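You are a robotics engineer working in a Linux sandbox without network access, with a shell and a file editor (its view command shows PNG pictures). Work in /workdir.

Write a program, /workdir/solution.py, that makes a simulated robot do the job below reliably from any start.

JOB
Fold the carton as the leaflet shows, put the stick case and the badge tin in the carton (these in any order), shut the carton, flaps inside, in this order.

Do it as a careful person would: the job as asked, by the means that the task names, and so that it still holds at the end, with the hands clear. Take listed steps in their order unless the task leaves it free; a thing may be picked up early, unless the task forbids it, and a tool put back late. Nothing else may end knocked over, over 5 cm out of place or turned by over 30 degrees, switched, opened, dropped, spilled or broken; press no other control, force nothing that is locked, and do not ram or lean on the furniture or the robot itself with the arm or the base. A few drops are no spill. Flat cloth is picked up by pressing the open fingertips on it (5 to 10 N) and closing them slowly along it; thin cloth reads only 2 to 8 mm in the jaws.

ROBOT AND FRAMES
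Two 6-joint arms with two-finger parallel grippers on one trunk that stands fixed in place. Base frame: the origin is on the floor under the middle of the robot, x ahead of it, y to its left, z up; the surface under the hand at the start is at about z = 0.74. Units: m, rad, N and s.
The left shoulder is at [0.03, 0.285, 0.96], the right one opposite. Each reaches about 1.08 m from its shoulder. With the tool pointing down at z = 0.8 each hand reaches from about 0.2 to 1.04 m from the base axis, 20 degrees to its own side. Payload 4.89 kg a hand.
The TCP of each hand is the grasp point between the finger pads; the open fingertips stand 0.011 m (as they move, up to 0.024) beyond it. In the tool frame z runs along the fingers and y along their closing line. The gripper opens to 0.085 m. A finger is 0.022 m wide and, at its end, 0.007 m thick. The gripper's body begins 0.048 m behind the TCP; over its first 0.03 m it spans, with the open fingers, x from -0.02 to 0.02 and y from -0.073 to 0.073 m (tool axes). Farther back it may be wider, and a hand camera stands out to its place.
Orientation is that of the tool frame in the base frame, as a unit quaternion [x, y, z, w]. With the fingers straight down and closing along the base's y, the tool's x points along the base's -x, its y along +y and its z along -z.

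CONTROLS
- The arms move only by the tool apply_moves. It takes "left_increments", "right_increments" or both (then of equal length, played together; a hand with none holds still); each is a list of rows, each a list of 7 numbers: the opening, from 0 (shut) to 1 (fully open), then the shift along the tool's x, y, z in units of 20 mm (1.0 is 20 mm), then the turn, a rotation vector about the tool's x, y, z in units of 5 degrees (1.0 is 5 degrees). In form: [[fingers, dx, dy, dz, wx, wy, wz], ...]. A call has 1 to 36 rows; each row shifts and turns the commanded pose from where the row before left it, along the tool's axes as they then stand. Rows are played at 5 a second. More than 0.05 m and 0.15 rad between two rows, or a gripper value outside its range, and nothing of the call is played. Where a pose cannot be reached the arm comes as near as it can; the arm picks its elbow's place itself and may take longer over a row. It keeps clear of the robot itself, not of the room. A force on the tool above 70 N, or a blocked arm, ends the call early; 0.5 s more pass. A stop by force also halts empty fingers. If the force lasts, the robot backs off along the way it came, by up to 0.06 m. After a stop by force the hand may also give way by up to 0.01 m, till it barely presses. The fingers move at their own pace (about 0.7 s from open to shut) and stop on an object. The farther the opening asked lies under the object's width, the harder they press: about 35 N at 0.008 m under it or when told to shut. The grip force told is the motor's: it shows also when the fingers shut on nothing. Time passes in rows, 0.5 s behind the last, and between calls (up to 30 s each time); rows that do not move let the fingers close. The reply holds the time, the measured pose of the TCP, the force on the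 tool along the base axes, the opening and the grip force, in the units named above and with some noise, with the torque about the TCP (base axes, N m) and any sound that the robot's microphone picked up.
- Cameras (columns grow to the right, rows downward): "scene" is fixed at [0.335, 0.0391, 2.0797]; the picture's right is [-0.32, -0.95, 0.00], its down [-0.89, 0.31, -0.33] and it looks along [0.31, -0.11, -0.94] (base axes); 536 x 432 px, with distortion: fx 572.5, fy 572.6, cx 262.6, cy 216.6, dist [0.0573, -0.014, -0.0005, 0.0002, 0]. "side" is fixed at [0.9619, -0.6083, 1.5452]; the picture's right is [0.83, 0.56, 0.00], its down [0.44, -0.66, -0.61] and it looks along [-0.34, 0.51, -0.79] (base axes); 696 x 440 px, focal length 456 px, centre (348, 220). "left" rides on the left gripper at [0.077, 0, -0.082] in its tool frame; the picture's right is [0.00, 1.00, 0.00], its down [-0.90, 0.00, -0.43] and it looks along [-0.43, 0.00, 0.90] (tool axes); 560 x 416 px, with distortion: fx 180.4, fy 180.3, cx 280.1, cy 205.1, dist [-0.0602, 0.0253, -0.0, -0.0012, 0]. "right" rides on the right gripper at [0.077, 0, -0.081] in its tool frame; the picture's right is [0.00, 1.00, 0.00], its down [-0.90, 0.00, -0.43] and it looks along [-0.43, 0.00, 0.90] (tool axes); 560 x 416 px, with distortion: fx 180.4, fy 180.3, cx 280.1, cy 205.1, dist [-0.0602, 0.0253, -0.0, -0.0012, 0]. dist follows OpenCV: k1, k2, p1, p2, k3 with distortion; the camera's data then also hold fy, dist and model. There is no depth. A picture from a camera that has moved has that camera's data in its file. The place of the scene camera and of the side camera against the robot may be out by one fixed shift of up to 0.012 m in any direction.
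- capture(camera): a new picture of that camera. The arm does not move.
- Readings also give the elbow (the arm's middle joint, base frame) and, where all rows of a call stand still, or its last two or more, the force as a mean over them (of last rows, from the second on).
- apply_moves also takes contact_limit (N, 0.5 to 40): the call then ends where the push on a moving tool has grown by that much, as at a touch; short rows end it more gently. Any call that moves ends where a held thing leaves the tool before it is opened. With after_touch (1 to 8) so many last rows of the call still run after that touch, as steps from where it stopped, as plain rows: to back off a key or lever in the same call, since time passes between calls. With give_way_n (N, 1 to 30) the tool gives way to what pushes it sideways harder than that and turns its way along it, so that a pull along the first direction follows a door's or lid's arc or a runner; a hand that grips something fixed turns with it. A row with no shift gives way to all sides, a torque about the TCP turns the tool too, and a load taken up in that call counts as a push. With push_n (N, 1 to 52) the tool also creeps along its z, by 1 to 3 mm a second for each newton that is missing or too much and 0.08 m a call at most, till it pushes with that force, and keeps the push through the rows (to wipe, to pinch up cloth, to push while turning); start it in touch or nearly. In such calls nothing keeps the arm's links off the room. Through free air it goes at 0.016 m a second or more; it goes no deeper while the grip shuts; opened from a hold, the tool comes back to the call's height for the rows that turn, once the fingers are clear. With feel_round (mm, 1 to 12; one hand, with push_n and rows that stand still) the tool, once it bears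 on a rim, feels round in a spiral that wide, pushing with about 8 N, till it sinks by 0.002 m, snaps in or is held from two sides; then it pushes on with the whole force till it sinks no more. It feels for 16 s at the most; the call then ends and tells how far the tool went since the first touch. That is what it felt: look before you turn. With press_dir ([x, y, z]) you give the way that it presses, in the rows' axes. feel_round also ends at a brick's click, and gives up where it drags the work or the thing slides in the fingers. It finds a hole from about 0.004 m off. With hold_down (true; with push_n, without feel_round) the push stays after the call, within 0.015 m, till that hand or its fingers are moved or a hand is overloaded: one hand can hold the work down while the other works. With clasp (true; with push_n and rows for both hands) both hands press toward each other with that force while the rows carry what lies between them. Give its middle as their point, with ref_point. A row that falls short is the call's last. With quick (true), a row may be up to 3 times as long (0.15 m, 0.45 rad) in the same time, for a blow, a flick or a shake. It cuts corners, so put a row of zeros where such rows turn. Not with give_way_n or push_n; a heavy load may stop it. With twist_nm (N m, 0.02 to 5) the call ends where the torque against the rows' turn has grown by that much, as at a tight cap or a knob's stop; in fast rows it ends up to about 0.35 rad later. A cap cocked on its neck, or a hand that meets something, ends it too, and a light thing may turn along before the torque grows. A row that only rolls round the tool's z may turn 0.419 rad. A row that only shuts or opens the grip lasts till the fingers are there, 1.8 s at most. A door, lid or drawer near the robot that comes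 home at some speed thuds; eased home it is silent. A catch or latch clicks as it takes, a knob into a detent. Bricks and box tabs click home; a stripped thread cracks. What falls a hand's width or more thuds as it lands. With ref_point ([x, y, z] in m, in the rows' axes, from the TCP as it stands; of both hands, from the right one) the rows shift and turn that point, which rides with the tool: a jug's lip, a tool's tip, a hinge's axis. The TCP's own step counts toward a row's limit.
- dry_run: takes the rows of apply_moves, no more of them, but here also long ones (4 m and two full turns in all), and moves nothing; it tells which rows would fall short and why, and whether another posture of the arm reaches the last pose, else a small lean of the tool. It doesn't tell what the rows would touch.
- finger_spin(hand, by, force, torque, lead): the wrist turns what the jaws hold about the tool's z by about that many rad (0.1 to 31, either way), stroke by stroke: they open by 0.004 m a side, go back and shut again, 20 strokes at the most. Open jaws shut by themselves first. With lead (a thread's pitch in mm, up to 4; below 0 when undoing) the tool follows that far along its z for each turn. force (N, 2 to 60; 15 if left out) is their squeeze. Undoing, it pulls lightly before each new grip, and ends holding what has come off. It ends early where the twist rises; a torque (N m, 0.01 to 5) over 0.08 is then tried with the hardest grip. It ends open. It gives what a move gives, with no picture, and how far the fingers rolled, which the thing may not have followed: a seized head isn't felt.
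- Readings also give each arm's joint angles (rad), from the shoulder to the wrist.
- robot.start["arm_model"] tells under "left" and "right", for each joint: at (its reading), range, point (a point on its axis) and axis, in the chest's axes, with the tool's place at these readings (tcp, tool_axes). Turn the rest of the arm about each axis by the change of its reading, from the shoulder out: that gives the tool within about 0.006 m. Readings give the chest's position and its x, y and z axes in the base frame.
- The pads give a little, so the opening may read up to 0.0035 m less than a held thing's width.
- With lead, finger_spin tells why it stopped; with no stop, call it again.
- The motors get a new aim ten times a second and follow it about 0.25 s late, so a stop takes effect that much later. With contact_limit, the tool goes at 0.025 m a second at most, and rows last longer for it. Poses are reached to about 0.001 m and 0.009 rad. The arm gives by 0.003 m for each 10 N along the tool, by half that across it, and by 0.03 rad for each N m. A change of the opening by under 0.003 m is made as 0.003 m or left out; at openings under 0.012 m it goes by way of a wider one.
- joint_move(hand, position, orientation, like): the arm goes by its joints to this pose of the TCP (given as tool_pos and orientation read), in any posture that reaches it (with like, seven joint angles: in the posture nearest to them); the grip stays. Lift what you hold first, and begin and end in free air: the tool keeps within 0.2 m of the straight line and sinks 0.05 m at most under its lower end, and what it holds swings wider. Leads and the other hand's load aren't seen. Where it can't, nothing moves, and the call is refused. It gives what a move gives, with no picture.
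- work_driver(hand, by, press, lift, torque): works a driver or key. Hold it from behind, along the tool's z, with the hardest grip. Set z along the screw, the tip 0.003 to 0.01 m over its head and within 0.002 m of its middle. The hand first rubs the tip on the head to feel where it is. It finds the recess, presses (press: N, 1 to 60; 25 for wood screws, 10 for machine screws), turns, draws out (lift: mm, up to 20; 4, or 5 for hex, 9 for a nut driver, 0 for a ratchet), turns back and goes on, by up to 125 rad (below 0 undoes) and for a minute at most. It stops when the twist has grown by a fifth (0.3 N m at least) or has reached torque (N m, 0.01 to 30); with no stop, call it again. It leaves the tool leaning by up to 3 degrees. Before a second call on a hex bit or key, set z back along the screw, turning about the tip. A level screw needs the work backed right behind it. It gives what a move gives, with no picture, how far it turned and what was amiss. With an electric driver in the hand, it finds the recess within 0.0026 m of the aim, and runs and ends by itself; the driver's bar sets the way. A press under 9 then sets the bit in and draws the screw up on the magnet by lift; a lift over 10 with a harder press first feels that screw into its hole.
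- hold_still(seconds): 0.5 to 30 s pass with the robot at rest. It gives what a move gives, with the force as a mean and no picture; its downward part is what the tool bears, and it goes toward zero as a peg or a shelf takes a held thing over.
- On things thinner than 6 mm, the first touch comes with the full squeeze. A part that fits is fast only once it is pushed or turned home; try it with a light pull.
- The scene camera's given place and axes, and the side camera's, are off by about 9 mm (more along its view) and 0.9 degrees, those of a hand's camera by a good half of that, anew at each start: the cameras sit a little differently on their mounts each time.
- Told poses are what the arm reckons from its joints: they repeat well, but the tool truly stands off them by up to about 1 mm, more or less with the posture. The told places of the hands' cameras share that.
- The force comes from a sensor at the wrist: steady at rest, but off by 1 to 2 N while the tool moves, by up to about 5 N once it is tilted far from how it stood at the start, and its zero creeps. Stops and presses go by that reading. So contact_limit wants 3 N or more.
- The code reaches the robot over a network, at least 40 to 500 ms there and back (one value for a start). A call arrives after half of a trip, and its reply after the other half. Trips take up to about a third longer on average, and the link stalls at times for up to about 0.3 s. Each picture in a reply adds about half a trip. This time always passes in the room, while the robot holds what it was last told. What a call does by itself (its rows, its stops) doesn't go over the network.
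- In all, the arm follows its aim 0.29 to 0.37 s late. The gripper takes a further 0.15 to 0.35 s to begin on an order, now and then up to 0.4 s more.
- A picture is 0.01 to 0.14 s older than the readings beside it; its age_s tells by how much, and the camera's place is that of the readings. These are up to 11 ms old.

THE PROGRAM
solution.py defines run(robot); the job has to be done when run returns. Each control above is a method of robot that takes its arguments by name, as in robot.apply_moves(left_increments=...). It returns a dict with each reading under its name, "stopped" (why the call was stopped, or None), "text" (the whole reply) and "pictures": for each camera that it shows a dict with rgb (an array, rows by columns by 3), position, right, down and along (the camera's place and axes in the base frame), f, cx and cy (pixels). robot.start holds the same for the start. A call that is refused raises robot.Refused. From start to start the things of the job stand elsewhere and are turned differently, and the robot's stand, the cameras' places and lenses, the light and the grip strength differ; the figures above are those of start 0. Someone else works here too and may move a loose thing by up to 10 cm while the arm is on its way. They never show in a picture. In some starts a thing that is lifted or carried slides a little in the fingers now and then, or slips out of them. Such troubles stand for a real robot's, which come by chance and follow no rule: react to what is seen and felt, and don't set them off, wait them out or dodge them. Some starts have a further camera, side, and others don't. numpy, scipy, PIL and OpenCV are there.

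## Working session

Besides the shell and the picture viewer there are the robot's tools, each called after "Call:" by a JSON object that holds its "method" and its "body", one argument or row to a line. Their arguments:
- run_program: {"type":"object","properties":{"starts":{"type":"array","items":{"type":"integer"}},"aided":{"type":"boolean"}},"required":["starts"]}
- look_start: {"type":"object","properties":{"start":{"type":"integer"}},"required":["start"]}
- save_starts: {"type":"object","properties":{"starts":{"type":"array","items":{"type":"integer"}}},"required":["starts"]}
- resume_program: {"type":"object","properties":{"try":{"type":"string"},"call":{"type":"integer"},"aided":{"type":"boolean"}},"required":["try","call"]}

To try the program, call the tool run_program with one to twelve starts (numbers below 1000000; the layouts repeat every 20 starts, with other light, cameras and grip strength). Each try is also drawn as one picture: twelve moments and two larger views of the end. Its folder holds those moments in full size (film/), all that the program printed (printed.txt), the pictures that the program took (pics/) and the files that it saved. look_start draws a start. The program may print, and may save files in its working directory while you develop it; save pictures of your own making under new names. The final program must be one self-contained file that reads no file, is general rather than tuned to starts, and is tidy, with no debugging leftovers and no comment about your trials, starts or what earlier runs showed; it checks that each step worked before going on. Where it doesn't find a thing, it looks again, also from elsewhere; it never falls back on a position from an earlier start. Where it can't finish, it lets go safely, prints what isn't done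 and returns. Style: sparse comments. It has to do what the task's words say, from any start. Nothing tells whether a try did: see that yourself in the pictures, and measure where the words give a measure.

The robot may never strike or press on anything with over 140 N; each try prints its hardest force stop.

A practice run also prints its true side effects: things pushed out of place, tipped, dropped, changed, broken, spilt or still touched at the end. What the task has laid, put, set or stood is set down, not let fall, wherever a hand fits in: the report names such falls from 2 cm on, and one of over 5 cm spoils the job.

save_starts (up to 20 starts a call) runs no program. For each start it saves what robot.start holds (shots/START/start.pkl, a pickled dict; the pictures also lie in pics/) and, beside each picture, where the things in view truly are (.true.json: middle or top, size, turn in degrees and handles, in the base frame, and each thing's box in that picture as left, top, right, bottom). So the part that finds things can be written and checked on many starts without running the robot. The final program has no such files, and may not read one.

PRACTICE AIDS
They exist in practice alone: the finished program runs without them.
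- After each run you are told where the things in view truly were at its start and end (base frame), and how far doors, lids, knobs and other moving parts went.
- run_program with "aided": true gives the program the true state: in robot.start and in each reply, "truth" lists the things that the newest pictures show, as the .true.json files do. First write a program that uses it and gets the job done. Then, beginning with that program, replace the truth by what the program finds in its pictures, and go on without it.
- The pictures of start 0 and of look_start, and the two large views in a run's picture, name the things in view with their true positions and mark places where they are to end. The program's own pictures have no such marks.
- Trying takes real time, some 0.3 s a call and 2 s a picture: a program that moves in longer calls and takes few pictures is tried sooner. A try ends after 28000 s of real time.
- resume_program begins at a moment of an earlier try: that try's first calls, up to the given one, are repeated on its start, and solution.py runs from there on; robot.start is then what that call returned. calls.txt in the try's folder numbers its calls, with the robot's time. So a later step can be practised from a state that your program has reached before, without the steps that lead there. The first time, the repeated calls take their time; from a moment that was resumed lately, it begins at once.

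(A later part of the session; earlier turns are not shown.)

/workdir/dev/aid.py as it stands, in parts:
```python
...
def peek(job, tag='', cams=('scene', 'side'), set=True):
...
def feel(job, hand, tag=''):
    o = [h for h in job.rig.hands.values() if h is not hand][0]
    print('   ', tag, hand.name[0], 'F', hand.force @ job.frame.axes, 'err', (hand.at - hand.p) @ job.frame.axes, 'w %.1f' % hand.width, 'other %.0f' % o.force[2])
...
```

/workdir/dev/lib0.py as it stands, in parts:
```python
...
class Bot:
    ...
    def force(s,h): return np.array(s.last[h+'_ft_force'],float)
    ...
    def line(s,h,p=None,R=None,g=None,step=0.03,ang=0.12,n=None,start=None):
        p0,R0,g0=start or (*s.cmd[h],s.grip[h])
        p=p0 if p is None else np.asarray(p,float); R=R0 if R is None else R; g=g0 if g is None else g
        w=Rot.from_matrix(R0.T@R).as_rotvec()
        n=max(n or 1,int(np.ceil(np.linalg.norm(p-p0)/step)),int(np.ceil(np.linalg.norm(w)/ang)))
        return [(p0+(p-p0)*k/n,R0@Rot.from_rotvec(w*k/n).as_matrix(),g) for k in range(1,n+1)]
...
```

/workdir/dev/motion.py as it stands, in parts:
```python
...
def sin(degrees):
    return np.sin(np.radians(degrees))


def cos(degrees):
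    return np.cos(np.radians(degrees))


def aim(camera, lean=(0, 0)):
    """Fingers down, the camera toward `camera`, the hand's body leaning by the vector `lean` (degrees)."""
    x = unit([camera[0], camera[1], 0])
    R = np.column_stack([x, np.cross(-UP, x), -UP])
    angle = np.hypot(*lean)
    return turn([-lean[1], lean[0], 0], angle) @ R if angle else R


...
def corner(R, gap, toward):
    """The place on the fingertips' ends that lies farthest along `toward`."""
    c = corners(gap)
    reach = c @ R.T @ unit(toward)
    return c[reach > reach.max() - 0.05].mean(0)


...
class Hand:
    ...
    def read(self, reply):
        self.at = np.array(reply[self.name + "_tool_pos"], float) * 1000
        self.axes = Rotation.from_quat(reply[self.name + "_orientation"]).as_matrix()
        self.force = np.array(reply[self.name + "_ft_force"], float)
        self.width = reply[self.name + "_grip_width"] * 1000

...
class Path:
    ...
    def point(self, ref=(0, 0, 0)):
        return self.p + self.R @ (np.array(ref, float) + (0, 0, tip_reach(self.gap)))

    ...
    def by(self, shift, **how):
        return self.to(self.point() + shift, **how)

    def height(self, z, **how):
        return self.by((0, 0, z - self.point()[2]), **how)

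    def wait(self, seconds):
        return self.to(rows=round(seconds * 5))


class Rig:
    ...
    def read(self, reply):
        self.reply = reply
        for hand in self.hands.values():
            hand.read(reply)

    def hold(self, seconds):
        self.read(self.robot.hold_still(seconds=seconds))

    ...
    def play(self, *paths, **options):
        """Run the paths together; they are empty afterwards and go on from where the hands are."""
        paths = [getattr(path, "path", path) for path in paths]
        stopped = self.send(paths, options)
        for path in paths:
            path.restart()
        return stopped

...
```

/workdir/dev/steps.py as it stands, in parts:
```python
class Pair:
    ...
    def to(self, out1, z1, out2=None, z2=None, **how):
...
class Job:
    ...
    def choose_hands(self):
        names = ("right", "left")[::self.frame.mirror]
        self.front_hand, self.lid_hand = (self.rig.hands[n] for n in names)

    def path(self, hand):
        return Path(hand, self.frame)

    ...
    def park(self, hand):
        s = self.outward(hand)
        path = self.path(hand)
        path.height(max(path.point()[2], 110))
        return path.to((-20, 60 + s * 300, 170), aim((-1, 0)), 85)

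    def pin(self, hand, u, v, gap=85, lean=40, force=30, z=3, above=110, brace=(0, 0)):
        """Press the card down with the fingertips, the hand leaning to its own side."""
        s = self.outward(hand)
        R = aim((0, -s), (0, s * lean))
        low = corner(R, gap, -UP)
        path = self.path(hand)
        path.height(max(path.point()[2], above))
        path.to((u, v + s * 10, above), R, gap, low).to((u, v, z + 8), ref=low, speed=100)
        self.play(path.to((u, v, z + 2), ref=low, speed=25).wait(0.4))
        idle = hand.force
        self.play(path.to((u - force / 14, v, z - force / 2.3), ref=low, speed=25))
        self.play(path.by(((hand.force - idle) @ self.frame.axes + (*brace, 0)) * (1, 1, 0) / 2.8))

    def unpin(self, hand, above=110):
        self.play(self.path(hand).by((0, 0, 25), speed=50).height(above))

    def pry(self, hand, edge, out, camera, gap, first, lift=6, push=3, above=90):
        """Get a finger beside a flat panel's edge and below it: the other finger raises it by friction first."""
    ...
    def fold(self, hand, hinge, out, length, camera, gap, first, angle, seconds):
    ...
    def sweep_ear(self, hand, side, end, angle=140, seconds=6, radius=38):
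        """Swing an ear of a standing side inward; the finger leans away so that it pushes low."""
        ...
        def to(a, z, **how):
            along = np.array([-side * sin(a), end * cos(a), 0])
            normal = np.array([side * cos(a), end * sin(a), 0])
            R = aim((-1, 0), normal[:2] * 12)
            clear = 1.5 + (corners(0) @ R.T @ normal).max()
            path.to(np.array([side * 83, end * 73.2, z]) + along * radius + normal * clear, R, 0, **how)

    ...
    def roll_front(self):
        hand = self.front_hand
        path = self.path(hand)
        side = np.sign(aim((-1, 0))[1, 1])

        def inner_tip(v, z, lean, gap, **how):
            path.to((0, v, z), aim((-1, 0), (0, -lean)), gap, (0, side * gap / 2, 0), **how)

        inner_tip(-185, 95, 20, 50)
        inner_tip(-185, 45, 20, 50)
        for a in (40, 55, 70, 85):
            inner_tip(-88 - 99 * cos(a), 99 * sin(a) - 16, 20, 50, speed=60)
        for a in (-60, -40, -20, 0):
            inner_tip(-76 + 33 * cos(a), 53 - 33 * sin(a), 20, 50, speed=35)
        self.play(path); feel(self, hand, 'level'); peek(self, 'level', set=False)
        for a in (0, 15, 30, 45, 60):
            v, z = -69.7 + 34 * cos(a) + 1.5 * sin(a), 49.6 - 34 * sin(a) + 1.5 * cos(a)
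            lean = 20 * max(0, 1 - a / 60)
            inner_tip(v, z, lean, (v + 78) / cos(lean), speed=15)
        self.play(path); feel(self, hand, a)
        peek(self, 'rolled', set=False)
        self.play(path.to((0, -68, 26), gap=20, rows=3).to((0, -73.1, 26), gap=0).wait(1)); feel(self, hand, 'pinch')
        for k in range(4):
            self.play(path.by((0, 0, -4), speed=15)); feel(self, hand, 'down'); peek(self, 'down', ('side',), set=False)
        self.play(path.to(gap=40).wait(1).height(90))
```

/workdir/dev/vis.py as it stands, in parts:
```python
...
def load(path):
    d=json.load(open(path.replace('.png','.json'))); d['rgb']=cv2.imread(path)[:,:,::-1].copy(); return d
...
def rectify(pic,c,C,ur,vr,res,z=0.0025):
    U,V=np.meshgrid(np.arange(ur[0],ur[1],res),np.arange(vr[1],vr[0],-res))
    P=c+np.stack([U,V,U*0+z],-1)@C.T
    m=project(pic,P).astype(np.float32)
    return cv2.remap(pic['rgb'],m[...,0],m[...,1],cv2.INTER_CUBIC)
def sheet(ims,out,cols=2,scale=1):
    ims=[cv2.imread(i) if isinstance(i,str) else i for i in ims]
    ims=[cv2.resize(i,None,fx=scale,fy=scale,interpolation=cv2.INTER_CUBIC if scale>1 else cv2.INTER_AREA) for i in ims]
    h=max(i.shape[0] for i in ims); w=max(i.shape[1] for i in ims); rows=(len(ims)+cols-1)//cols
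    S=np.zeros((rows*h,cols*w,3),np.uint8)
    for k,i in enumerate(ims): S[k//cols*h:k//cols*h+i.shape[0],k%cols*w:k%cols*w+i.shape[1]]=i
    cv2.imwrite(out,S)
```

Call:
{"method": "resume_program", "body": {
  "try": "023_start3",
  "call": 7,
  "aided": true
}}

```text
start 3: the program ran to its end; ended at 27 s after 12 calls; force stops 0; side effects: none; picture: runs/027_start3/film.png
truly, at the start (base frame, m): carton middle [0.708, 0.063, 0.741], turned 8.0 degrees; stick case middle [0.636, -0.277, 0.748], turned -82.0 degrees; carton inside top [0.708, 0.064, 0.743], turned 8.0 degrees; badge tin middle [0.768, 0.457, 0.748], turned -68.0 degrees; carton lid flap middle [0.668, 0.347, 0.741], turned to 0.0 degrees (shut 90.0, open 0.0); carton lid middle [0.681, 0.257, 0.741], turned to 0.0 degrees (shut 90.0, open 0.0); carton left lid wing middle [0.586, 0.247, 0.741], turned to 0.0 degrees (shut 90.0, open 0.0); carton right lid wing middle [0.775, 0.273, 0.741], turned to 0.0 degrees (shut 90.0, open 0.0); carton inner wall middle [0.729, -0.091, 0.741], turned to 0.0 degrees (shut 90.0, open 0.0); carton left front ear middle [0.618, -0.053, 0.741], turned to -0.0 degrees (shut 90.0, open 0.0); carton wall top middle [0.726, -0.064, 0.741], turned to -0.0 degrees (shut 90.0, open 0.0); carton front wall middle [0.722, -0.037, 0.741], turned to -0.0 degrees (shut 90.0, open 0.0); carton back wall middle [0.694, 0.162, 0.741], turned to -0.0 degrees (shut 90.0, open 0.0); carton left back ear middle [0.59, 0.147, 0.741], turned to 0.0 degrees (shut 90.0, open 0.0); carton right back ear middle [0.799, 0.176, 0.741], turned to 0.0 degrees (shut 90.0, open 0.0); carton right front ear middle [0.827, -0.024, 0.741], turned to -0.0 degrees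 (shut 90.0, open 0.0)
truly, at the end (base frame, m): carton middle [0.685, -0.005, 0.741], turned 1.0 degrees; stick case middle [0.636, -0.277, 0.748], turned -82.0 degrees; carton inside top [0.685, -0.003, 0.743], turned 1.0 degrees; badge tin middle [0.768, 0.457, 0.748], turned -68.0 degrees; carton wall top middle [0.688, -0.133, 0.742], turned to 0.0 degrees (shut 90.0, open 0.0); carton front wall middle [0.688, -0.106, 0.742], turned to 0.1 degrees (shut 90.0, open 0.0); carton inner wall middle [0.689, -0.16, 0.742], turned to 0.0 degrees (shut 90.0, open 0.0); carton left front ear middle [0.582, -0.11, 0.742], turned to -0.0 degrees (shut 90.0, open 0.0); carton right front ear middle [0.793, -0.105, 0.742], turned to -0.0 degrees (shut 90.0, open 0.0); carton left side middle [0.579, -0.008, 0.742], turned to 0.2 degrees (shut 90.0, open 0.0); carton right side middle [0.791, -0.002, 0.742], turned to 0.3 degrees (shut 90.0, open 0.0); carton lid flap middle [0.678, 0.282, 0.741], turned to 0.0 degrees (shut 90.0, open 0.0); carton back wall middle [0.682, 0.096, 0.742], turned to 0.0 degrees (shut 90.0, open 0.0); carton lid middle [0.68, 0.191, 0.742], turned to -0.0 degrees (shut 90.0, open 0.0); carton left lid wing middle [0.585, 0.192, 0.742], turned to 0.0 degrees (shut 90.0, open 0.0); carton left back ear middle [0.577, 0.093, 0.742], turned to 0.3 degrees (shut 90.0, open 0.0)
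truly, parts that move: carton lid flap turns from 90 (shut) to 0 (open) degrees: 0 at the start, 0 to 0 on the way, 0 at the end; carton lid turns from 90 (shut) to 0 (open) degrees: 0 at the start, -0.1 to 0 on the way, -0 at the end; carton left lid wing turns from 90 (shut) to 0 (open) degrees: 0 at the start, 0 to 0 on the way, 0 at the end; carton right lid wing turns from 90 (shut) to 0 (open) degrees: 0 at the start, 0 to 0 on the way, 0 at the end; carton inner wall turns from 90 (shut) to 0 (open) degrees: 0 at the start, 0 to 0 on the way, 0 at the end; carton left front ear turns from 90 (shut) to 0 (open) degrees: -0 at the start, -0 to -0 on the way, -0 at the end; carton wall top turns from 90 (shut) to 0 (open) degrees: -0 at the start, -0 to -0 on the way, 0 at the end; carton front wall turns from 90 (shut) to 0 (open) degrees: -0 at the start, -0 to 0.1 on the way, 0.1 at the end
[start] t=12  | at [684.8  -5. ] 1.4 tilt 0
[684.8  -5.  740. ] 1.4080729539645742
```

```bash
cd /workdir && ls runs/027_start3/pics | grep right.png; python3 - <<'E'
import sys; sys.path.insert(0,'dev'); from vis import *
from scipy.spatial.transform import Rotation as R
fs=sorted(glob.glob('runs/027_start3/pics/*right.png'))[-3:]
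C=R.from_euler('z',1.41,degrees=True).as_matrix(); c=np.array([.6848,-.005,.74])
out=[]
for f,vr in zip(fs[:2],((-.090,-.055),(-.192,-.157))):
    p=load(f); im=rectify(p,c,C,(-.09,-.01),vr,.0001,z=.003)[:,:,::-1].copy()
    im=np.clip(im*(170/np.percentile(im,90)),0,255).astype(np.uint8)
    for v in np.arange(np.ceil(vr[0]*200)/200,vr[1],.005):
        y=int((vr[1]-v)/.0001); cv2.line(im,(0,y),(25,y),(0,0,255)); cv2.putText(im,'%d'%round(v*1000),(28,y+4),0,.4,(0,255,255))
    out.append(im)
sheet(out,'pics/t.png',1)
E
```

```text
016_right.png
019_right.png
023_right.png
```

View /workdir/pics/t.png

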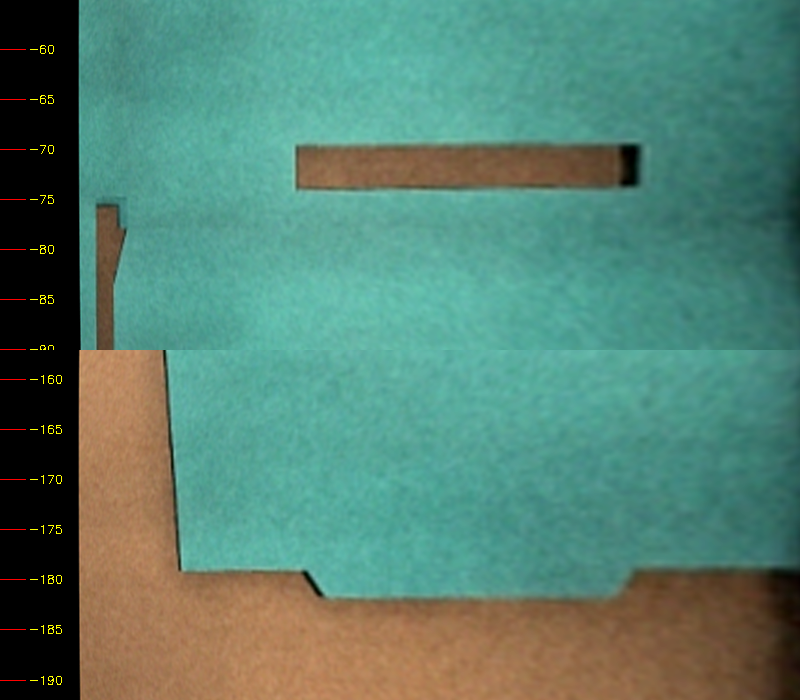

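```bash
cd /workdir && python3 - <<'E'
s=open('dev/steps.py').read()
a=s.index("        for k in range(4):")
s=s[:a]+'''        self.play(path.by((0, -8, 0), speed=20).to(gap=14).wait(0.8)); feel(self, hand, 'lean'); peek(self, 'lean', ('side',), set=False)
        for k in range(3):
            self.play(path.by((0, 0, -4), speed=15)); feel(self, hand, 'down'); peek(self, 'down', ('side',), set=False)
        self.play(path.by((0, 9, 0), speed=20).to(gap=40).wait(1).height(90))
'''
open('dev/steps.py','w').write(s)
E
cat > dev/x6.py <<'E'
def run(robot):
    j=Job(robot); peek(j,'start'); j.choose_hands(); F,L=j.front_hand,j.lid_hand
    L.p=L.p-(0,0,17)
    j.roll_front(); peek(j,'end')
E
./mk x6.py
```

```text
(no output)
```

Call:
{"method": "resume_program", "body": {
  "try": "023_start3",
  "call": 57,
  "aided": true
}}

```text
start 3: the program ran to its end; ended at 165 s after 21 calls; force stops 0; side effects: promo is still touched; picture: runs/028_start3/film.png
truly, at the start (base frame, m): carton middle [0.708, 0.063, 0.741], turned 8.0 degrees; stick case middle [0.636, -0.277, 0.748], turned -82.0 degrees; carton inside top [0.708, 0.064, 0.743], turned 8.0 degrees; badge tin middle [0.768, 0.457, 0.748], turned -68.0 degrees; carton lid flap middle [0.668, 0.347, 0.741], turned to 0.0 degrees (shut 90.0, open 0.0); carton lid middle [0.681, 0.257, 0.741], turned to 0.0 degrees (shut 90.0, open 0.0); carton left lid wing middle [0.586, 0.247, 0.741], turned to 0.0 degrees (shut 90.0, open 0.0); carton right lid wing middle [0.775, 0.273, 0.741], turned to 0.0 degrees (shut 90.0, open 0.0); carton inner wall middle [0.729, -0.091, 0.741], turned to 0.0 degrees (shut 90.0, open 0.0); carton left front ear middle [0.618, -0.053, 0.741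], turned to -0.0 degrees (shut 90.0, open 0.0); carton wall top middle [0.726, -0.064, 0.741], turned to -0.0 degrees (shut 90.0, open 0.0); carton front wall middle [0.722, -0.037, 0.741], turned to -0.0 degrees (shut 90.0, open 0.0); carton back wall middle [0.694, 0.162, 0.741], turned to -0.0 degrees (shut 90.0, open 0.0); carton left back ear middle [0.59, 0.147, 0.741], turned to 0.0 degrees (shut 90.0, open 0.0); carton right back ear middle [0.799, 0.176, 0.741], turned to 0.0 degrees (shut 90.0, open 0.0); carton right front ear middle [0.827, -0.024, 0.741], turned to -0.0 degrees (shut 90.0, open 0.0)
truly, at the end (base frame, m): carton middle [0.685, -0.005, 0.741], turned 1.0 degrees; stick case middle [0.636, -0.277, 0.748], turned -82.0 degrees; carton inside top [0.685, -0.004, 0.743], turned 1.0 degrees; badge tin middle [0.768, 0.457, 0.748], turned -68.0 degrees; carton back wall middle [0.683, 0.095, 0.741], turned to 0.4 degrees (shut 90.0, open 0.0); carton inner wall middle [0.687, -0.09, 0.796], turned to 70.2 degrees (shut 90.0, open 0.0); carton wall top middle [0.687, -0.112, 0.783], turned to 32.9 degrees (shut 90.0, open 0.0); carton left back ear middle [0.594, 0.092, 0.765], turned to -12.7 degrees (shut 90.0, open 0.0); carton left side middle [0.602, -0.007, 0.766], turned to 86.7 degrees (shut 90.0, open 0.0); carton front wall middle [0.687, -0.097, 0.761], turned to 52.3 degrees (shut 90.0, open 0.0); carton left front ear middle [0.633, -0.082, 0.767], turned to 84.8 degrees (shut 90.0, open 0.0); carton right front ear middle [0.74, -0.08, 0.767], turned to 84.6 degrees (shut 90.0, open 0.0); carton right back ear middle [0.772, 0.096, 0.765], turned to -12.1 degrees (shut 90.0, open 0.0); carton right side middle [0.768, -0.004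, 0.766], turned to 86.4 degrees (shut 90.0, open 0.0); carton lid middle [0.681, 0.191, 0.742], turned to -0.4 degrees (shut 90.0, open 0.0); carton left lid wing middle [0.586, 0.192, 0.742], turned to 0.0 degrees (shut 90.0, open 0.0)
truly, parts that move: carton lid flap turns from 90 (shut) to 0 (open) degrees: 0 at the start, 0 to 0 on the way, 0 at the end; carton lid turns from 90 (shut) to 0 (open) degrees: 0 at the start, -0.4 to 0 on the way, -0.4 at the end; carton left lid wing turns from 90 (shut) to 0 (open) degrees: 0 at the start, 0 to 0 on the way, 0 at the end; carton right lid wing turns from 90 (shut) to 0 (open) degrees: 0 at the start, 0 to 0 on the way, 0 at the end; carton inner wall turns from 90 (shut) to 0 (open) degrees: 0 at the start, 0 to 120.9 on the way, 70.2 at the end; carton left front ear turns from 90 (shut) to 0 (open) degrees: -0 at the start, -0 to 108.1 on the way, 84.8 at the end; carton wall top turns from 90 (shut) to 0 (open) degrees: -0 at the start, -0 to 60 on the way, 32.9 at the end; carton front wall turns from 90 (shut) to 0 (open) degrees: -0 at the start, -0 to 93 on the way, 52.3 at the end
[start] t=138 sl=81 sr=80 efl=81 efr=79 ebl=-13 ebr=-12 fw=49 | at [684.5  -4.6] 1.2 tilt 0
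    level r F [-0.5 -1.2 11.4] err [0.4 0.5 5.9] w 49.9 other 41
[level] t=148 sl=81 sr=81 efl=108 efr=108 ebl=-13 ebr=-12 fw=93 top=56 in=19 | at [684.5  -4.6] 1.2 tilt 0
    60 r F [ 0.1 -2.5  5.4] err [ 0.8 -0.   3.1] w 26.5 other 41
[rolled] t=153 sl=87 sr=87 efl=92 efr=92 ebl=-13 ebr=-12 fw=91 top=57 in=91 | at [684.8  -4.6] 1.2 tilt 0
    pinch r F [-1.1  0.9 -0.1] err [-0.1 -0.2 -0.4] w 9.4 other 41
    lean r F [-0.1 11.4 -3.4] err [-0.1  3.5 -0.6] w 15.2 other 41
[lean] t=158 sl=88 sr=88 efl=90 efr=90 ebl=-13 ebr=-12 fw=91 top=59 in=121 | at [684.6  -5.4] 1.0 tilt 0
    down r F [-2.6 10.9  4.6] err [-0.1  3.4  3.3] w 14.8 other 41
[down] t=159 sl=88 sr=88 efl=90 efr=90 ebl=-13 ebr=-12 fw=91 top=59 in=120 | at [684.9  -5.5] 1.1 tilt 0
    down r F [-1.  10.5  5.5] err [1.  3.6 4.1] w 14.8 other 41
[down] t=160 sl=88 sr=88 efl=90 efr=90 ebl=-13 ebr=-12 fw=90 top=60 in=120 | at [685.2  -5.5] 1.2 tilt 0
    down r F [-0.3 10.8  5.9] err [1.3 3.5 4.4] w 14.8 other 41
[down] t=162 sl=88 sr=88 efl=90 efr=90 ebl=-13 ebr=-12 fw=90 top=60 in=120 | at [685.4  -5.5] 1.2 tilt 0
[end] t=165 sl=87 sr=86 efl=85 efr=85 ebl=-13 ebr=-12 fw=52 top=33 in=70 | at [685.4  -5.5] 1.2 tilt 0
```

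```bash
cd /workdir && python3 - <<'E'
s=open('dev/steps.py').read()
a=s.index("        for a in (-60, -40, -20, 0):")
s=s[:a]+'''        for a in (-60, -40, -20, 0):
            inner_tip(-76 + 30 * cos(a), 53 - 30 * sin(a), 20, 50, speed=35)
        self.play(path); feel(self, hand, 'level')
        for a, r in ((0, 27), (15, 30), (30, 34), (45, 38), (60, 42)):
            v, z = -69.7 + r * cos(a) + 1.5 * sin(a), 49.6 - r * sin(a) + 1.5 * cos(a)
            lean = 20 - 23 * a / 60
            inner_tip(v, z, lean, (v + 78) / cos(lean) + (2 if lean < 0 else 0), speed=15)
            self.play(path)
        feel(self, hand, a); peek(self, 'rolled', set=False)
        self.play(path.to((0, -68, 16), gap=20, rows=3).wait(0.6)); feel(self, hand, 'half'); peek(self, 'half', set=False)
        self.play(path.to((0, -74, 16), gap=0).wait(1)); feel(self, hand, 'pinch'); peek(self, 'pinched', set=False)
        self.play(path.to(gap=40).wait(1).height(90))
'''
open('dev/steps.py','w').write(s)
E
./mk x6.py
```

```text
(no output)
```

Call:
{"method": "resume_program", "body": {
  "try": "023_start3",
  "call": 57,
  "aided": true
}}

```text
start 3: the program ran to its end; ended at 162 s after 20 calls; force stops 0; side effects: promo is still touched; picture: runs/029_start3/film.png
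truly, at the start (base frame, m): carton middle [0.708, 0.063, 0.741], turned 8.0 degrees; stick case middle [0.636, -0.277, 0.748], turned -82.0 degrees; carton inside top [0.708, 0.064, 0.743], turned 8.0 degrees; badge tin middle [0.768, 0.457, 0.748], turned -68.0 degrees; carton lid flap middle [0.668, 0.347, 0.741], turned to 0.0 degrees (shut 90.0, open 0.0); carton lid middle [0.681, 0.257, 0.741], turned to 0.0 degrees (shut 90.0, open 0.0); carton left lid wing middle [0.586, 0.247, 0.741], turned to 0.0 degrees (shut 90.0, open 0.0); carton right lid wing middle [0.775, 0.273, 0.741], turned to 0.0 degrees (shut 90.0, open 0.0); carton inner wall middle [0.729, -0.091, 0.741], turned to 0.0 degrees (shut 90.0, open 0.0); carton left front ear middle [0.618, -0.053, 0.741], turned to -0.0 degrees (shut 90.0, open 0.0); carton wall top middle [0.726, -0.064, 0.741], turned to -0.0 degrees (shut 90.0, open 0.0); carton front wall middle [0.722, -0.037, 0.741], turned to -0.0 degrees (shut 90.0, open 0.0); carton back wall middle [0.694, 0.162, 0.741], turned to -0.0 degrees (shut 90.0, open 0.0); carton left back ear middle [0.59, 0.147, 0.741], turned to 0.0 degrees (shut 90.0, open 0.0); carton right back ear middle [0.799, 0.176, 0.741], turned to 0.0 degrees (shut 90.0, open 0.0); carton right front ear middle [0.827, -0.024, 0.741], turned to -0.0 degrees (shut 90.0, open 0.0)
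truly, at the end (base frame, m): carton middle [0.685, -0.005, 0.741], turned 1.0 degrees; stick case middle [0.636, -0.277, 0.748], turned -82.0 degrees; carton inside top [0.685, -0.003, 0.743], turned 1.0 degrees; badge tin middle [0.768, 0.457, 0.748], turned -68.0 degrees; carton back wall middle [0.683, 0.096, 0.741], turned to 0.3 degrees (shut 90.0, open 0.0); carton wall top middle [0.687, -0.078, 0.79], turned to 77.2 degrees (shut 90.0, open 0.0); carton inner wall middle [0.686, -0.074, 0.767], turned to 101.7 degrees (shut 90.0, open 0.0); carton left back ear middle [0.595, 0.093, 0.765], turned to -12.7 degrees (shut 90.0, open 0.0); carton front wall middle [0.687, -0.081, 0.766], turned to 89.6 degrees (shut 90.0, open 0.0); carton left side middle [0.603, -0.006, 0.766], turned to 89.0 degrees (shut 90.0, open 0.0); carton left front ear middle [0.634, -0.079, 0.766], turned to 89.6 degrees (shut 90.0, open 0.0); carton right front ear middle [0.739, -0.077, 0.766], turned to 89.6 degrees (shut 90.0, open 0.0); carton right back ear middle [0.77, 0.097, 0.765], turned to -12.1 degrees (shut 90.0, open 0.0); carton right side middle [0.767, -0.003, 0.766], turned to 89.2 degrees (shut 90.0, open 0.0); carton lid middle [0.681, 0.192, 0.742], turned to -0.3 degrees (shut 90.0, open 0.0); carton left lid wing middle [0.585, 0.193, 0.742], turned to 0.0 degrees (shut 90.0, open 0.0)
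truly, parts that move: carton lid flap turns from 90 (shut) to 0 (open) degrees: 0 at the start, 0 to 0 on the way, 0 at the end; carton lid turns from 90 (shut) to 0 (open) degrees: 0 at the start, -0.3 to 0 on the way, -0.3 at the end; carton left lid wing turns from 90 (shut) to 0 (open) degrees: 0 at the start, 0 to 0 on the way, 0 at the end; carton right lid wing turns from 90 (shut) to 0 (open) degrees: 0 at the start, 0 to 0 on the way, 0 at the end; carton inner wall turns from 90 (shut) to 0 (open) degrees: 0 at the start, 0 to 110.5 on the way, 101.7 at the end; carton left front ear turns from 90 (shut) to 0 (open) degrees: -0 at the start, -0 to 109.3 on the way, 89.6 at the end; carton wall top turns from 90 (shut) to 0 (open) degrees: -0 at the start, -0 to 98.6 on the way, 77.2 at the end; carton front wall turns from 90 (shut) to 0 (open) degrees: -0 at the start, -0 to 93 on the way, 89.6 at the end
[start] t=138 sl=81 sr=80 efl=81 efr=79 ebl=-13 ebr=-12 fw=49 | at [684.5  -4.6] 1.2 tilt 0
    level r F [-1.  -1.3 11. ] err [ 0.6 -0.1  5.2] w 49.9 other 41
    60 r F [0.7 2.  3.4] err [1.1 0.9 2. ] w 33.5 other 41
[rolled] t=155 sl=91 sr=91 efl=91 efr=90 ebl=-13 ebr=-12 fw=90 top=98 in=45 | at [684.8  -4.6] 1.2 tilt 0
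    half r F [ 2.4  1.6 -0.1] err [0.5 0.8 0.2] w 23.0 other 42
[half] t=157 sl=91 sr=91 efl=90 efr=90 ebl=-13 ebr=-12 fw=90 top=95 in=62 | at [684.8  -4.6] 1.2 tilt 0
    pinch r F [ 0.1 -1.9  4.8] err [ 0.5 -0.2  3.4] w 9.7 other 41
[pinched] t=159 sl=89 sr=89 efl=90 efr=90 ebl=-13 ebr=-12 fw=90 top=70 in=110 | at [684.8  -4.6] 1.2 tilt 0
[end] t=162 sl=89 sr=89 efl=90 efr=90 ebl=-13 ebr=-12 fw=90 top=77 in=102 | at [684.8  -4.6] 1.2 tilt 0
```

```bash
cd /workdir && tail -5 runs/029_start3/calls.txt | tr '\n' ';'
python3 - <<'E'
s=open('dev/steps.py').read()
s=s.replace("above=110, brace=(0, 0))","above=110, brace=(0, 0), camera=-1)").replace("R = aim((0, -s), (0, s * lean))","R = aim((0, s * camera), (0, s * lean))")
s+='''
    def raise_lid(self):
        pair = self.pry(self.lid_hand, (0, 269), (0, 1), (0, 1), 50, (1, 0), push=2)
        for a, r, z in ((8, 192, 6), (16, 192, 6), (25, 192, 8), (35, 190, 10), (45, 187, 12), (55, 184, 14), (65, 182, 15), (75, 180, 15), (90, 180, 15)):
            pair.to(r * cos(a) - 192.5 - 3, r * sin(a) - z, speed=60)
        self.play(pair); feel(self, self.lid_hand, 'lid up')
        return pair
'''
open('dev/steps.py','w').write(s)
E
cat > dev/x6.py <<'E'
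def run(robot):
    j=Job(robot); peek(j,'start'); j.choose_hands(); F,L=j.front_hand,j.lid_hand
    if L.force[2]>20: L.p=L.p-(0,0,17)
    j.unpin(L); j.play(j.park(L))
    j.pin(F,0,-72,lean=0,z=52,force=35,camera=1); peek(j,'pressed')
    j.sweep_ear(L,-1,1); j.sweep_ear(L,1,1); peek(j,'ears'); j.play(j.park(L)); j.unpin(F); peek(j,'free')
    j.pin(F,0,142,gap=36,lean=25,force=45,camera=1)
    p=j.fold(L,(0,267.6),(0,1),38.8,(0,1),50,(1,0),175,10); peek(j,'held',set=False); j.play(p.height(90)); peek(j,'flap')
    for s in (-1,1):
        j.pin(F,-s*25,142,gap=36,lean=25,force=45,camera=1)
        p=j.fold(L,(s*77,212),(s,0),36.7,(-1,0),36,(0,1),155,8); peek(j,'held',set=False); j.play(p.height(90)); peek(j,'wing')
    j.play(j.park(L)); j.pin(F,0,-72,lean=20,z=52,force=35,camera=1); peek(j,'pinned')
    pair=j.raise_lid(); peek(j,'up')
E
./mk x6.py; python3 dev/fake.py 3 | grep -v "no carton"
```

```text
73 159.5 s capture;74 159.6 s capture;75 162.3 s apply_moves;76 162.3 s capture;77 162.4 s capture;[start] t=0  | at [708.2  62.7] 8.0 tilt 0
    CLEAR 7 at row 3/16
calls 47 t 170.0
```

Call:
{"method": "resume_program", "body": {
  "try": "029_start3",
  "call": 75,
  "aided": true
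}}

```text
start 3: the program ran to its end; ended at 343 s after 79 calls; force stops 0; side effects: none; picture: runs/030_start3/film.png
truly, at the start (base frame, m): carton middle [0.708, 0.063, 0.741], turned 8.0 degrees; stick case middle [0.636, -0.277, 0.748], turned -82.0 degrees; carton inside top [0.708, 0.064, 0.743], turned 8.0 degrees; badge tin middle [0.768, 0.457, 0.748], turned -68.0 degrees; carton lid flap middle [0.668, 0.347, 0.741], turned to 0.0 degrees (shut 90.0, open 0.0); carton lid middle [0.681, 0.257, 0.741], turned to 0.0 degrees (shut 90.0, open 0.0); carton left lid wing middle [0.586, 0.247, 0.741], turned to 0.0 degrees (shut 90.0, open 0.0); carton right lid wing middle [0.775, 0.273, 0.741], turned to 0.0 degrees (shut 90.0, open 0.0); carton inner wall middle [0.729, -0.091, 0.741], turned to 0.0 degrees (shut 90.0, open 0.0); carton left front ear middle [0.618, -0.053, 0.741], turned to -0.0 degrees (shut 90.0, open 0.0); carton wall top middle [0.726, -0.064, 0.741], turned to -0.0 degrees (shut 90.0, open 0.0); carton front wall middle [0.722, -0.037, 0.741], turned to -0.0 degrees (shut 90.0, open 0.0); carton back wall middle [0.694, 0.162, 0.741], turned to -0.0 degrees (shut 90.0, open 0.0); carton left back ear middle [0.59, 0.147, 0.741], turned to 0.0 degrees (shut 90.0, open 0.0); carton right back ear middle [0.799, 0.176, 0.741], turned to 0.0 degrees (shut 90.0, open 0.0); carton right front ear middle [0.827, -0.024, 0.741], turned to -0.0 degrees (shut 90.0, open 0.0)
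truly, at the end (base frame, m): carton middle [0.68, -0.018, 0.741], turned 0.0 degrees; stick case middle [0.636, -0.277, 0.748], turned -82.0 degrees; carton inside top [0.68, -0.016, 0.743], turned 0.0 degrees; badge tin middle [0.768, 0.457, 0.748], turned -68.0 degrees; carton wall top middle [0.68, -0.092, 0.789], turned to 90.8 degrees (shut 90.0, open 0.0); carton inner wall middle [0.68, -0.088, 0.766], turned to 88.3 degrees (shut 90.0, open 0.0); carton front wall middle [0.68, -0.095, 0.766], turned to 89.4 degrees (shut 90.0, open 0.0); carton left front ear middle [0.628, -0.091, 0.766], turned to 89.6 degrees (shut 90.0, open 0.0); carton right front ear middle [0.733, -0.092, 0.766], turned to 89.6 degrees (shut 90.0, open 0.0); carton left side middle [0.599, -0.018, 0.766], turned to 89.2 degrees (shut 90.0, open 0.0); carton right side middle [0.762, -0.018, 0.766], turned to 89.2 degrees (shut 90.0, open 0.0); carton left back ear middle [0.625, 0.059, 0.766], turned to 81.2 degrees (shut 90.0, open 0.0); carton right back ear middle [0.736, 0.06, 0.766], turned to 80.3 degrees (shut 90.0, open 0.0); carton back wall middle [0.681, 0.083, 0.741], turned to -0.0 degrees (shut 90.0, open 0.0); carton lid middle [0.681, 0.178, 0.741], turned to 0.0 degrees (shut 90.0, open 0.0); carton right lid wing middle [0.759, 0.181, 0.76], turned to 86.0 degrees (shut 90.0, open 0.0)
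truly, parts that move: carton lid flap turns from 90 (shut) to 0 (open) degrees: 0 at the start, 0 to 172 on the way, 103.1 at the end; carton lid turns from 90 (shut) to 0 (open) degrees: 0 at the start, -0.3 to 0.3 on the way, 0 at the end; carton left lid wing turns from 90 (shut) to 0 (open) degrees: 0 at the start, 0 to 133 on the way, 78.1 at the end; carton right lid wing turns from 90 (shut) to 0 (open) degrees: 0 at the start, 0 to 145.4 on the way, 86 at the end; carton inner wall turns from 90 (shut) to 0 (open) degrees: 0 at the start, 0 to 110.5 on the way, 88.3 at the end; carton left front ear turns from 90 (shut) to 0 (open) degrees: -0 at the start, -0 to 109.3 on the way, 89.6 at the end; carton wall top turns from 90 (shut) to 0 (open) degrees: -0 at the start, -0 to 98.6 on the way, 90.8 at the end; carton front wall turns from 90 (shut) to 0 (open) degrees: -0 at the start, -0 to 93 on the way, 89.4 at the end
-1.6 -3.9  4.3] [ 0.7 -0.2  0. ]
    HEARD {'heard': 'click, click'}
[pressed] t=177 sl=89 sr=89 efl=90 efr=90 ebl=-13 ebr=-12 fw=90 top=90 in=89 | at [683.8  -4.7] 1.3 tilt 0
    ear l F [ 1.   0.4 -0.7] err [-0.8  0.3  0.3] w 0.0 other 26
    ear l F [-0.1  0.4  0.9] err [-0.6  0.8 -0.6] w 0.0 other 27
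[ears] t=210 sl=89 sr=89 efl=90 efr=90 ebl=81 ebr=80 fw=90 top=90 in=89 | at [684.4  -4.9] 1.2 tilt 0
[free] t=215 sl=89 sr=89 efl=90 efr=90 ebl=81 ebr=80 fw=89 top=90 in=89 | at [683.6  -5.3] 1.2 tilt 0
    edge -0.7 [0.6 0.1] l F [0.6 8.3 1.4] err [0.5 3.2 0.7] w 49.9 other 37
    lift l F [1.3 6.3 0.7] err [0.5 2.2 0.4] w 49.9 other 37
    lift2 l F [ 0.6  6.1 -2.6] err [-0.2  2.2 -1.4] w 49.5 other 37
    fold l F [1.3 1.4 3.4] err [0.  0.1 1.2] w 49.9 other 37
[held] t=246 sl=89 sr=89 ebl=81 ebr=80 fw=89 top=90 in=89 flap=172 | at [683.6  -5.4] 1.2 tilt 0
[flap] t=249 sl=89 sr=89 ebl=81 ebr=80 fw=89 top=90 in=89 flap=103 | at [683.6  -5.4] 1.2 tilt 0
    edge -0.2 [3.3 0.3] l F [-13.2   1.6   3.3] err [-5.8  0.7  0.9] w 35.1 other 33
    lift l F [-2.8  1.9 -0.4] err [-2.6  0.3 -0. ] w 34.7 other 33
    lift2 l F [-7.3 -0.7 -2.3] err [-3.1 -0.1 -0.7] w 34.7 other 33
    fold l F [-1.6 -0.3  5.1] err [-0.4  0.6  3.4] w 35.1 other 31
[held] t=280 sl=89 sr=89 efr=90 ebl=81 ebr=80 top=90 in=89 flap=103 wl=133 | at [683.5  -6.7] -0.5 tilt 0
[wing] t=283 sl=89 sr=89 efr=90 ebl=81 ebr=80 top=90 in=89 flap=103 wl=78 | at [683.4  -6.7] -0.5 tilt 0
    CLEAR 7 at row 3/16
    edge -0.5 [-0.6  0.2] l F [ 8.7 -0.3 -0.5] err [2.1 0.6 0.9] w 34.7 other 36
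    lift l F [ 7.7  0.9 -1.4] err [2.1 0.9 0.3] w 34.7 other 36
    lift2 l F [ 9.5 -1.8 -2.6] err [ 1.6  0.5 -0.5] w 34.7 other 36
    fold l F [ 1.4 -0.2  5.7] err [0.2 0.2 3. ] w 35.1 other 35
[held] t=314 sl=89 sr=89 efl=90 ebl=81 ebr=80 top=90 in=89 flap=103 wl=78 wr=145 | at [681.8  -6.9] -0.1 tilt 0
[wing] t=317 sl=89 sr=89 efl=90 ebl=81 ebr=80 top=90 in=89 flap=103 wl=78 wr=86 | at [681.8  -6.9] -0.1 tilt 0
[pinned] t=328 sl=89 sr=89 efl=90 efr=90 ebl=81 ebr=80 fw=89 top=91 in=88 flap=103 wl=78 | at [680.8 -14.3] -0.0 tilt 0
    edge -0.7 [-1.6  0.5] l F [ 0.2  0.  -0.2] err [-0.7  0.3  1.1] w 50.3 other 1
    lift l F [-0.3 -0.5  0.3] err [-0.1  0.1  1.1] w 50.3 other 1
    lift2 l F [ 0.3 -0.5 -0.3] err [-0.4  0.2  1.4] w 50.3 other 1
    lid up l F [ 0.   0.  -0.3] err [0.  0.2 1.1] w 50.3 other 1
[up] t=343 sl=89 sr=89 efl=90 efr=90 ebl=81 ebr=80 fw=89 top=91 in=88 wr=86 | at [680.4 -17.9] -0.2 tilt 0
```

```bash
cd /workdir && grep -n " 31[67]\.\| 32[0-8]\." runs/030_start3/calls.txt | tr '\n' ';'
python3 - <<'E'
s=open('dev/steps.py').read()
s+='''
    def hold_tray(self, force=15):
        path = self.path(self.front_hand)
        path.height(max(path.point()[2], 100)).to((0, -82, 100), aim((0, -1), (0, -20)), 85).to((0, -82, 58), speed=80)
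        self.play(path.to((0, -82, 49.5 - force / 2.3), speed=20)); feel(self, self.front_hand, 'hold')

    def lower_lid(self, path, angles, r=116):
        for a in angles:
            R = aim((0, 1), (0, min(a, 90) / 3))
            normal = np.array([0, cos(a), sin(a)])
            path.to(np.array([0, 76.5 - r * sin(a), 49.6 + r * cos(a)]) + normal * 1.5, R, 50, corner(R, 50, -normal), speed=40)
        self.play(path); feel(self, self.lid_hand, a)
'''
open('dev/steps.py','w').write(s)
E
cat > dev/x6.py <<'E'
def run(robot):
    j=Job(robot); peek(j,'start'); j.choose_hands(); F,L=j.front_hand,j.lid_hand
    if F.force[2]>20: F.p=F.p-(0,0,15)
    j.unpin(F); j.play(j.park(L)); peek(j,'free'); j.hold_tray(); peek(j,'pinned')
    pair=j.raise_lid(); peek(j,'up',set=False)
    for A in ((10,20,30,40),(50,60),(70,),(75,),(80,),(85,),(90,),(93,)):
        j.lower_lid(pair.path,A); peek(j,'',set=False)
    j.rig.hold(10); j.play(pair.path.by((0,0,10),speed=10).height(130)); peek(j,'released'); j.unpin(F); j.rig.hold(20); peek(j,'end')
E
./mk x6.py; python3 dev/fake.py 3 | grep -v "no carton"
```

```text
138:138 316.6 s apply_moves;139:139 316.6 s capture;140:140 316.7 s capture;142:142 320.3 s apply_moves;143:143 325.3 s apply_moves;144:144 326.8 s apply_moves;145:145 327.7 s apply_moves;146:146 327.8 s capture;147:147 327.9 s capture;[start] t=0  | at [708.2  62.7] 8.0 tilt 0
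    CLEAR 9 at row 1/2
    CLEAR 7 at row 1/2
    CLEAR 6 at row 1/2
    CLEAR 4 at row 0/1
    CLEAR 5 at row 0/8
    CLEAR 9 at row 4/5
calls 18 t 71.80000000000001
```

Call:
{"method": "resume_program", "body": {
  "try": "030_start3",
  "call": 138,
  "aided": true
}}

```text
start 3: the program ran to its end; ended at 391 s after 48 calls; force stops 0; side effects: none; picture: runs/031_start3/film.png
truly, at the start (base frame, m): carton middle [0.708, 0.063, 0.741], turned 8.0 degrees; stick case middle [0.636, -0.277, 0.748], turned -82.0 degrees; carton inside top [0.708, 0.064, 0.743], turned 8.0 degrees; badge tin middle [0.768, 0.457, 0.748], turned -68.0 degrees; carton lid flap middle [0.668, 0.347, 0.741], turned to 0.0 degrees (shut 90.0, open 0.0); carton lid middle [0.681, 0.257, 0.741], turned to 0.0 degrees (shut 90.0, open 0.0); carton left lid wing middle [0.586, 0.247, 0.741], turned to 0.0 degrees (shut 90.0, open 0.0); carton right lid wing middle [0.775, 0.273, 0.741], turned to 0.0 degrees (shut 90.0, open 0.0); carton inner wall middle [0.729, -0.091, 0.741], turned to 0.0 degrees (shut 90.0, open 0.0); carton left front ear middle [0.618, -0.053, 0.741], turned to -0.0 degrees (shut 90.0, open 0.0); carton wall top middle [0.726, -0.064, 0.741], turned to -0.0 degrees (shut 90.0, open 0.0); carton front wall middle [0.722, -0.037, 0.741], turned to -0.0 degrees (shut 90.0, open 0.0); carton back wall middle [0.694, 0.162, 0.741], turned to -0.0 degrees (shut 90.0, open 0.0); carton left back ear middle [0.59, 0.147, 0.741], turned to 0.0 degrees (shut 90.0, open 0.0); carton right back ear middle [0.799, 0.176, 0.741], turned to 0.0 degrees (shut 90.0, open 0.0); carton right front ear middle [0.827, -0.024, 0.741], turned to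 -0.0 degrees (shut 90.0, open 0.0)
truly, at the end (base frame, m): carton middle [0.681, -0.008, 0.742], turned 0.0 degrees; stick case middle [0.636, -0.277, 0.748], turned -82.0 degrees; carton inside top [0.681, -0.006, 0.743], turned 0.0 degrees; badge tin middle [0.768, 0.457, 0.748], turned -68.0 degrees; carton wall top middle [0.681, -0.082, 0.79], turned to 90.3 degrees (shut 90.0, open 0.0); carton front wall middle [0.681, -0.085, 0.766], turned to 89.4 degrees (shut 90.0, open 0.0); carton inner wall middle [0.681, -0.078, 0.766], turned to 88.8 degrees (shut 90.0, open 0.0); carton left front ear middle [0.628, -0.082, 0.766], turned to 89.6 degrees (shut 90.0, open 0.0); carton right front ear middle [0.733, -0.081, 0.766], turned to 89.6 degrees (shut 90.0, open 0.0); carton left side middle [0.599, -0.008, 0.766], turned to 89.3 degrees (shut 90.0, open 0.0); carton right side middle [0.762, -0.008, 0.766], turned to 89.3 degrees (shut 90.0, open 0.0); carton left back ear middle [0.625, 0.069, 0.766], turned to 81.3 degrees (shut 90.0, open 0.0); carton right back ear middle [0.735, 0.07, 0.766], turned to 80.4 degrees (shut 90.0, open 0.0); carton back wall middle [0.68, 0.093, 0.742], turned to -0.4 degrees (shut 90.0, open 0.0); carton right lid wing middle [0.758, 0.177, 0.79], turned to 86.0 degrees (shut 90.0, open 0.0); carton lid middle [0.68, 0.181, 0.772], turned to 25.4 degrees (shut 90.0, open 0.0)
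truly, parts that move: carton lid flap turns from 90 (shut) to 0 (open) degrees: 0 at the start, 0 to 172 on the way, 103.1 at the end; carton lid turns from 90 (shut) to 0 (open) degrees: 0 at the start, -0.3 to 25.4 on the way, 25.4 at the end; carton left lid wing turns from 90 (shut) to 0 (open) degrees: 0 at the start, 0 to 133 on the way, 78.1 at the end; carton right lid wing turns from 90 (shut) to 0 (open) degrees: 0 at the start, 0 to 145.4 on the way, 86 at the end; carton inner wall turns from 90 (shut) to 0 (open) degrees: 0 at the start, 0 to 101.7 on the way, 88.8 at the end; carton left front ear turns from 90 (shut) to 0 (open) degrees: -0 at the start, -0 to 89.9 on the way, 89.6 at the end; carton wall top turns from 90 (shut) to 0 (open) degrees: -0 at the start, -0 to 90.5 on the way, 90.3 at the end; carton front wall turns from 90 (shut) to 0 (open) degrees: -0 at the start, -0 to 90.4 on the way, 89.4 at the end
 [681.8  -6.9] -0.1 tilt 0
[free] t=322 sl=89 sr=89 efl=90 ebl=81 ebr=80 top=90 in=89 flap=103 wl=78 wr=86 | at [680.6  -7.5] 0.2 tilt 0
    hold r F [ 0.   0.2 13.2] err [-1.6 -0.2  5.2] w 85.4 other -0
[pinned] t=326 sl=89 sr=89 efl=90 efr=90 ebl=81 ebr=80 fw=89 top=90 in=89 flap=103 wl=78 | at [680.6  -7.5] 0.2 tilt 0
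    edge -0.5 [-0.8  0.7] l F [ 0.1  3.3 -0.1] err [-0.   1.1  1.3] w 49.9 other 13
    lift l F [ 0.1  1.8 -0.3] err [0.4 1.5 1.3] w 49.9 other 13
    lift2 l F [-0.3  5.1 -0.5] err [-0.6  1.6  1.3] w 49.9 other 13
    lid up l F [-0.2 -0.1 -0.4] err [-0.4  0.6  0.5] w 49.9 other 13
[up] t=342 sl=89 sr=89 efl=90 efr=90 ebl=81 ebr=80 fw=90 top=90 in=89 lid=25 wr=86 | at [680.6  -8.8] 0.2 tilt 0
    40 l F [ 0.4 -0.6  0.3] err [-0.9  0.9  0.6] w 49.9 other 13
[] t=345 sl=89 sr=89 efl=90 efr=90 ebl=81 ebr=80 fw=90 top=90 in=89 lid=25 wr=86 | at [680.6  -8.6] 0.3 tilt 0
    60 l F [-0.1 -0.7  1. ] err [-0.6  1.   0.9] w 49.9 other 13
[] t=347 sl=89 sr=89 efl=90 efr=90 ebl=81 ebr=80 fw=90 top=90 in=89 lid=25 wr=86 | at [680.6  -8.6] 0.3 tilt 0
    70 l F [-0.3 -0.4  0.5] err [-1.   0.9  0.7] w 49.9 other 13
[] t=349 sl=89 sr=89 efl=90 efr=90 ebl=81 ebr=80 fw=90 top=90 in=89 lid=25 wr=86 | at [680.6  -8.6] 0.3 tilt 0
    75 l F [-0.2 -0.3  0.8] err [-0.9  0.8  1.6] w 49.9 other 13
[] t=350 sl=89 sr=89 efl=90 efr=90 ebl=81 ebr=80 fw=90 top=90 in=89 lid=25 wr=86 | at [680.6  -8.6] 0.3 tilt 0
    CLEAR 9 at row 1/2
    80 l F [-0.2 -0.9  1.3] err [-1.2  0.5  1.2] w 49.9 other 13
[] t=351 sl=89 sr=89 efl=90 efr=90 ebl=81 ebr=80 fw=90 top=90 in=89 lid=25 wr=86 | at [680.6  -8.6] 0.3 tilt 0
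    CLEAR 7 at row 1/2
    85 l F [-0.1 -0.7  1.3] err [-0.9  0.4  1.3] w 49.9 other 13
[] t=352 sl=89 sr=89 efl=90 efr=90 ebl=81 ebr=80 fw=90 top=90 in=89 lid=25 wr=86 | at [680.6  -8.6] 0.3 tilt 0
    CLEAR 6 at row 1/2
    90 l F [-0.2 -0.6  1.4] err [-1.1  1.   1. ] w 49.9 other 13
[] t=354 sl=89 sr=89 efl=90 efr=90 ebl=81 ebr=80 fw=90 top=90 in=89 lid=25 wr=86 | at [680.6  -8.6] 0.3 tilt 0
    CLEAR 4 at row 0/1
    93 l F [-0.2 -0.6  1.5] err [-1.2  0.9  1.3] w 49.9 other 13
[] t=355 sl=89 sr=89 efl=90 efr=90 ebl=81 ebr=80 fw=90 top=90 in=89 lid=25 wr=86 | at [680.6  -8.6] 0.3 tilt 0
    CLEAR 5 at row 0/8
[released] t=368 sl=89 sr=89 efl=90 efr=90 ebl=81 ebr=80 fw=90 top=90 in=89 lid=25 wr=86 | at [680.6  -8.4] 0.3 tilt 0
    CLEAR 9 at row 4/5
[end] t=390 sl=89 sr=89 efl=90 efr=90 ebl=81 ebr=80 fw=89 top=90 in=89 lid=25 wr=86 | at [680.6  -8.2] 0.2 tilt 0
```

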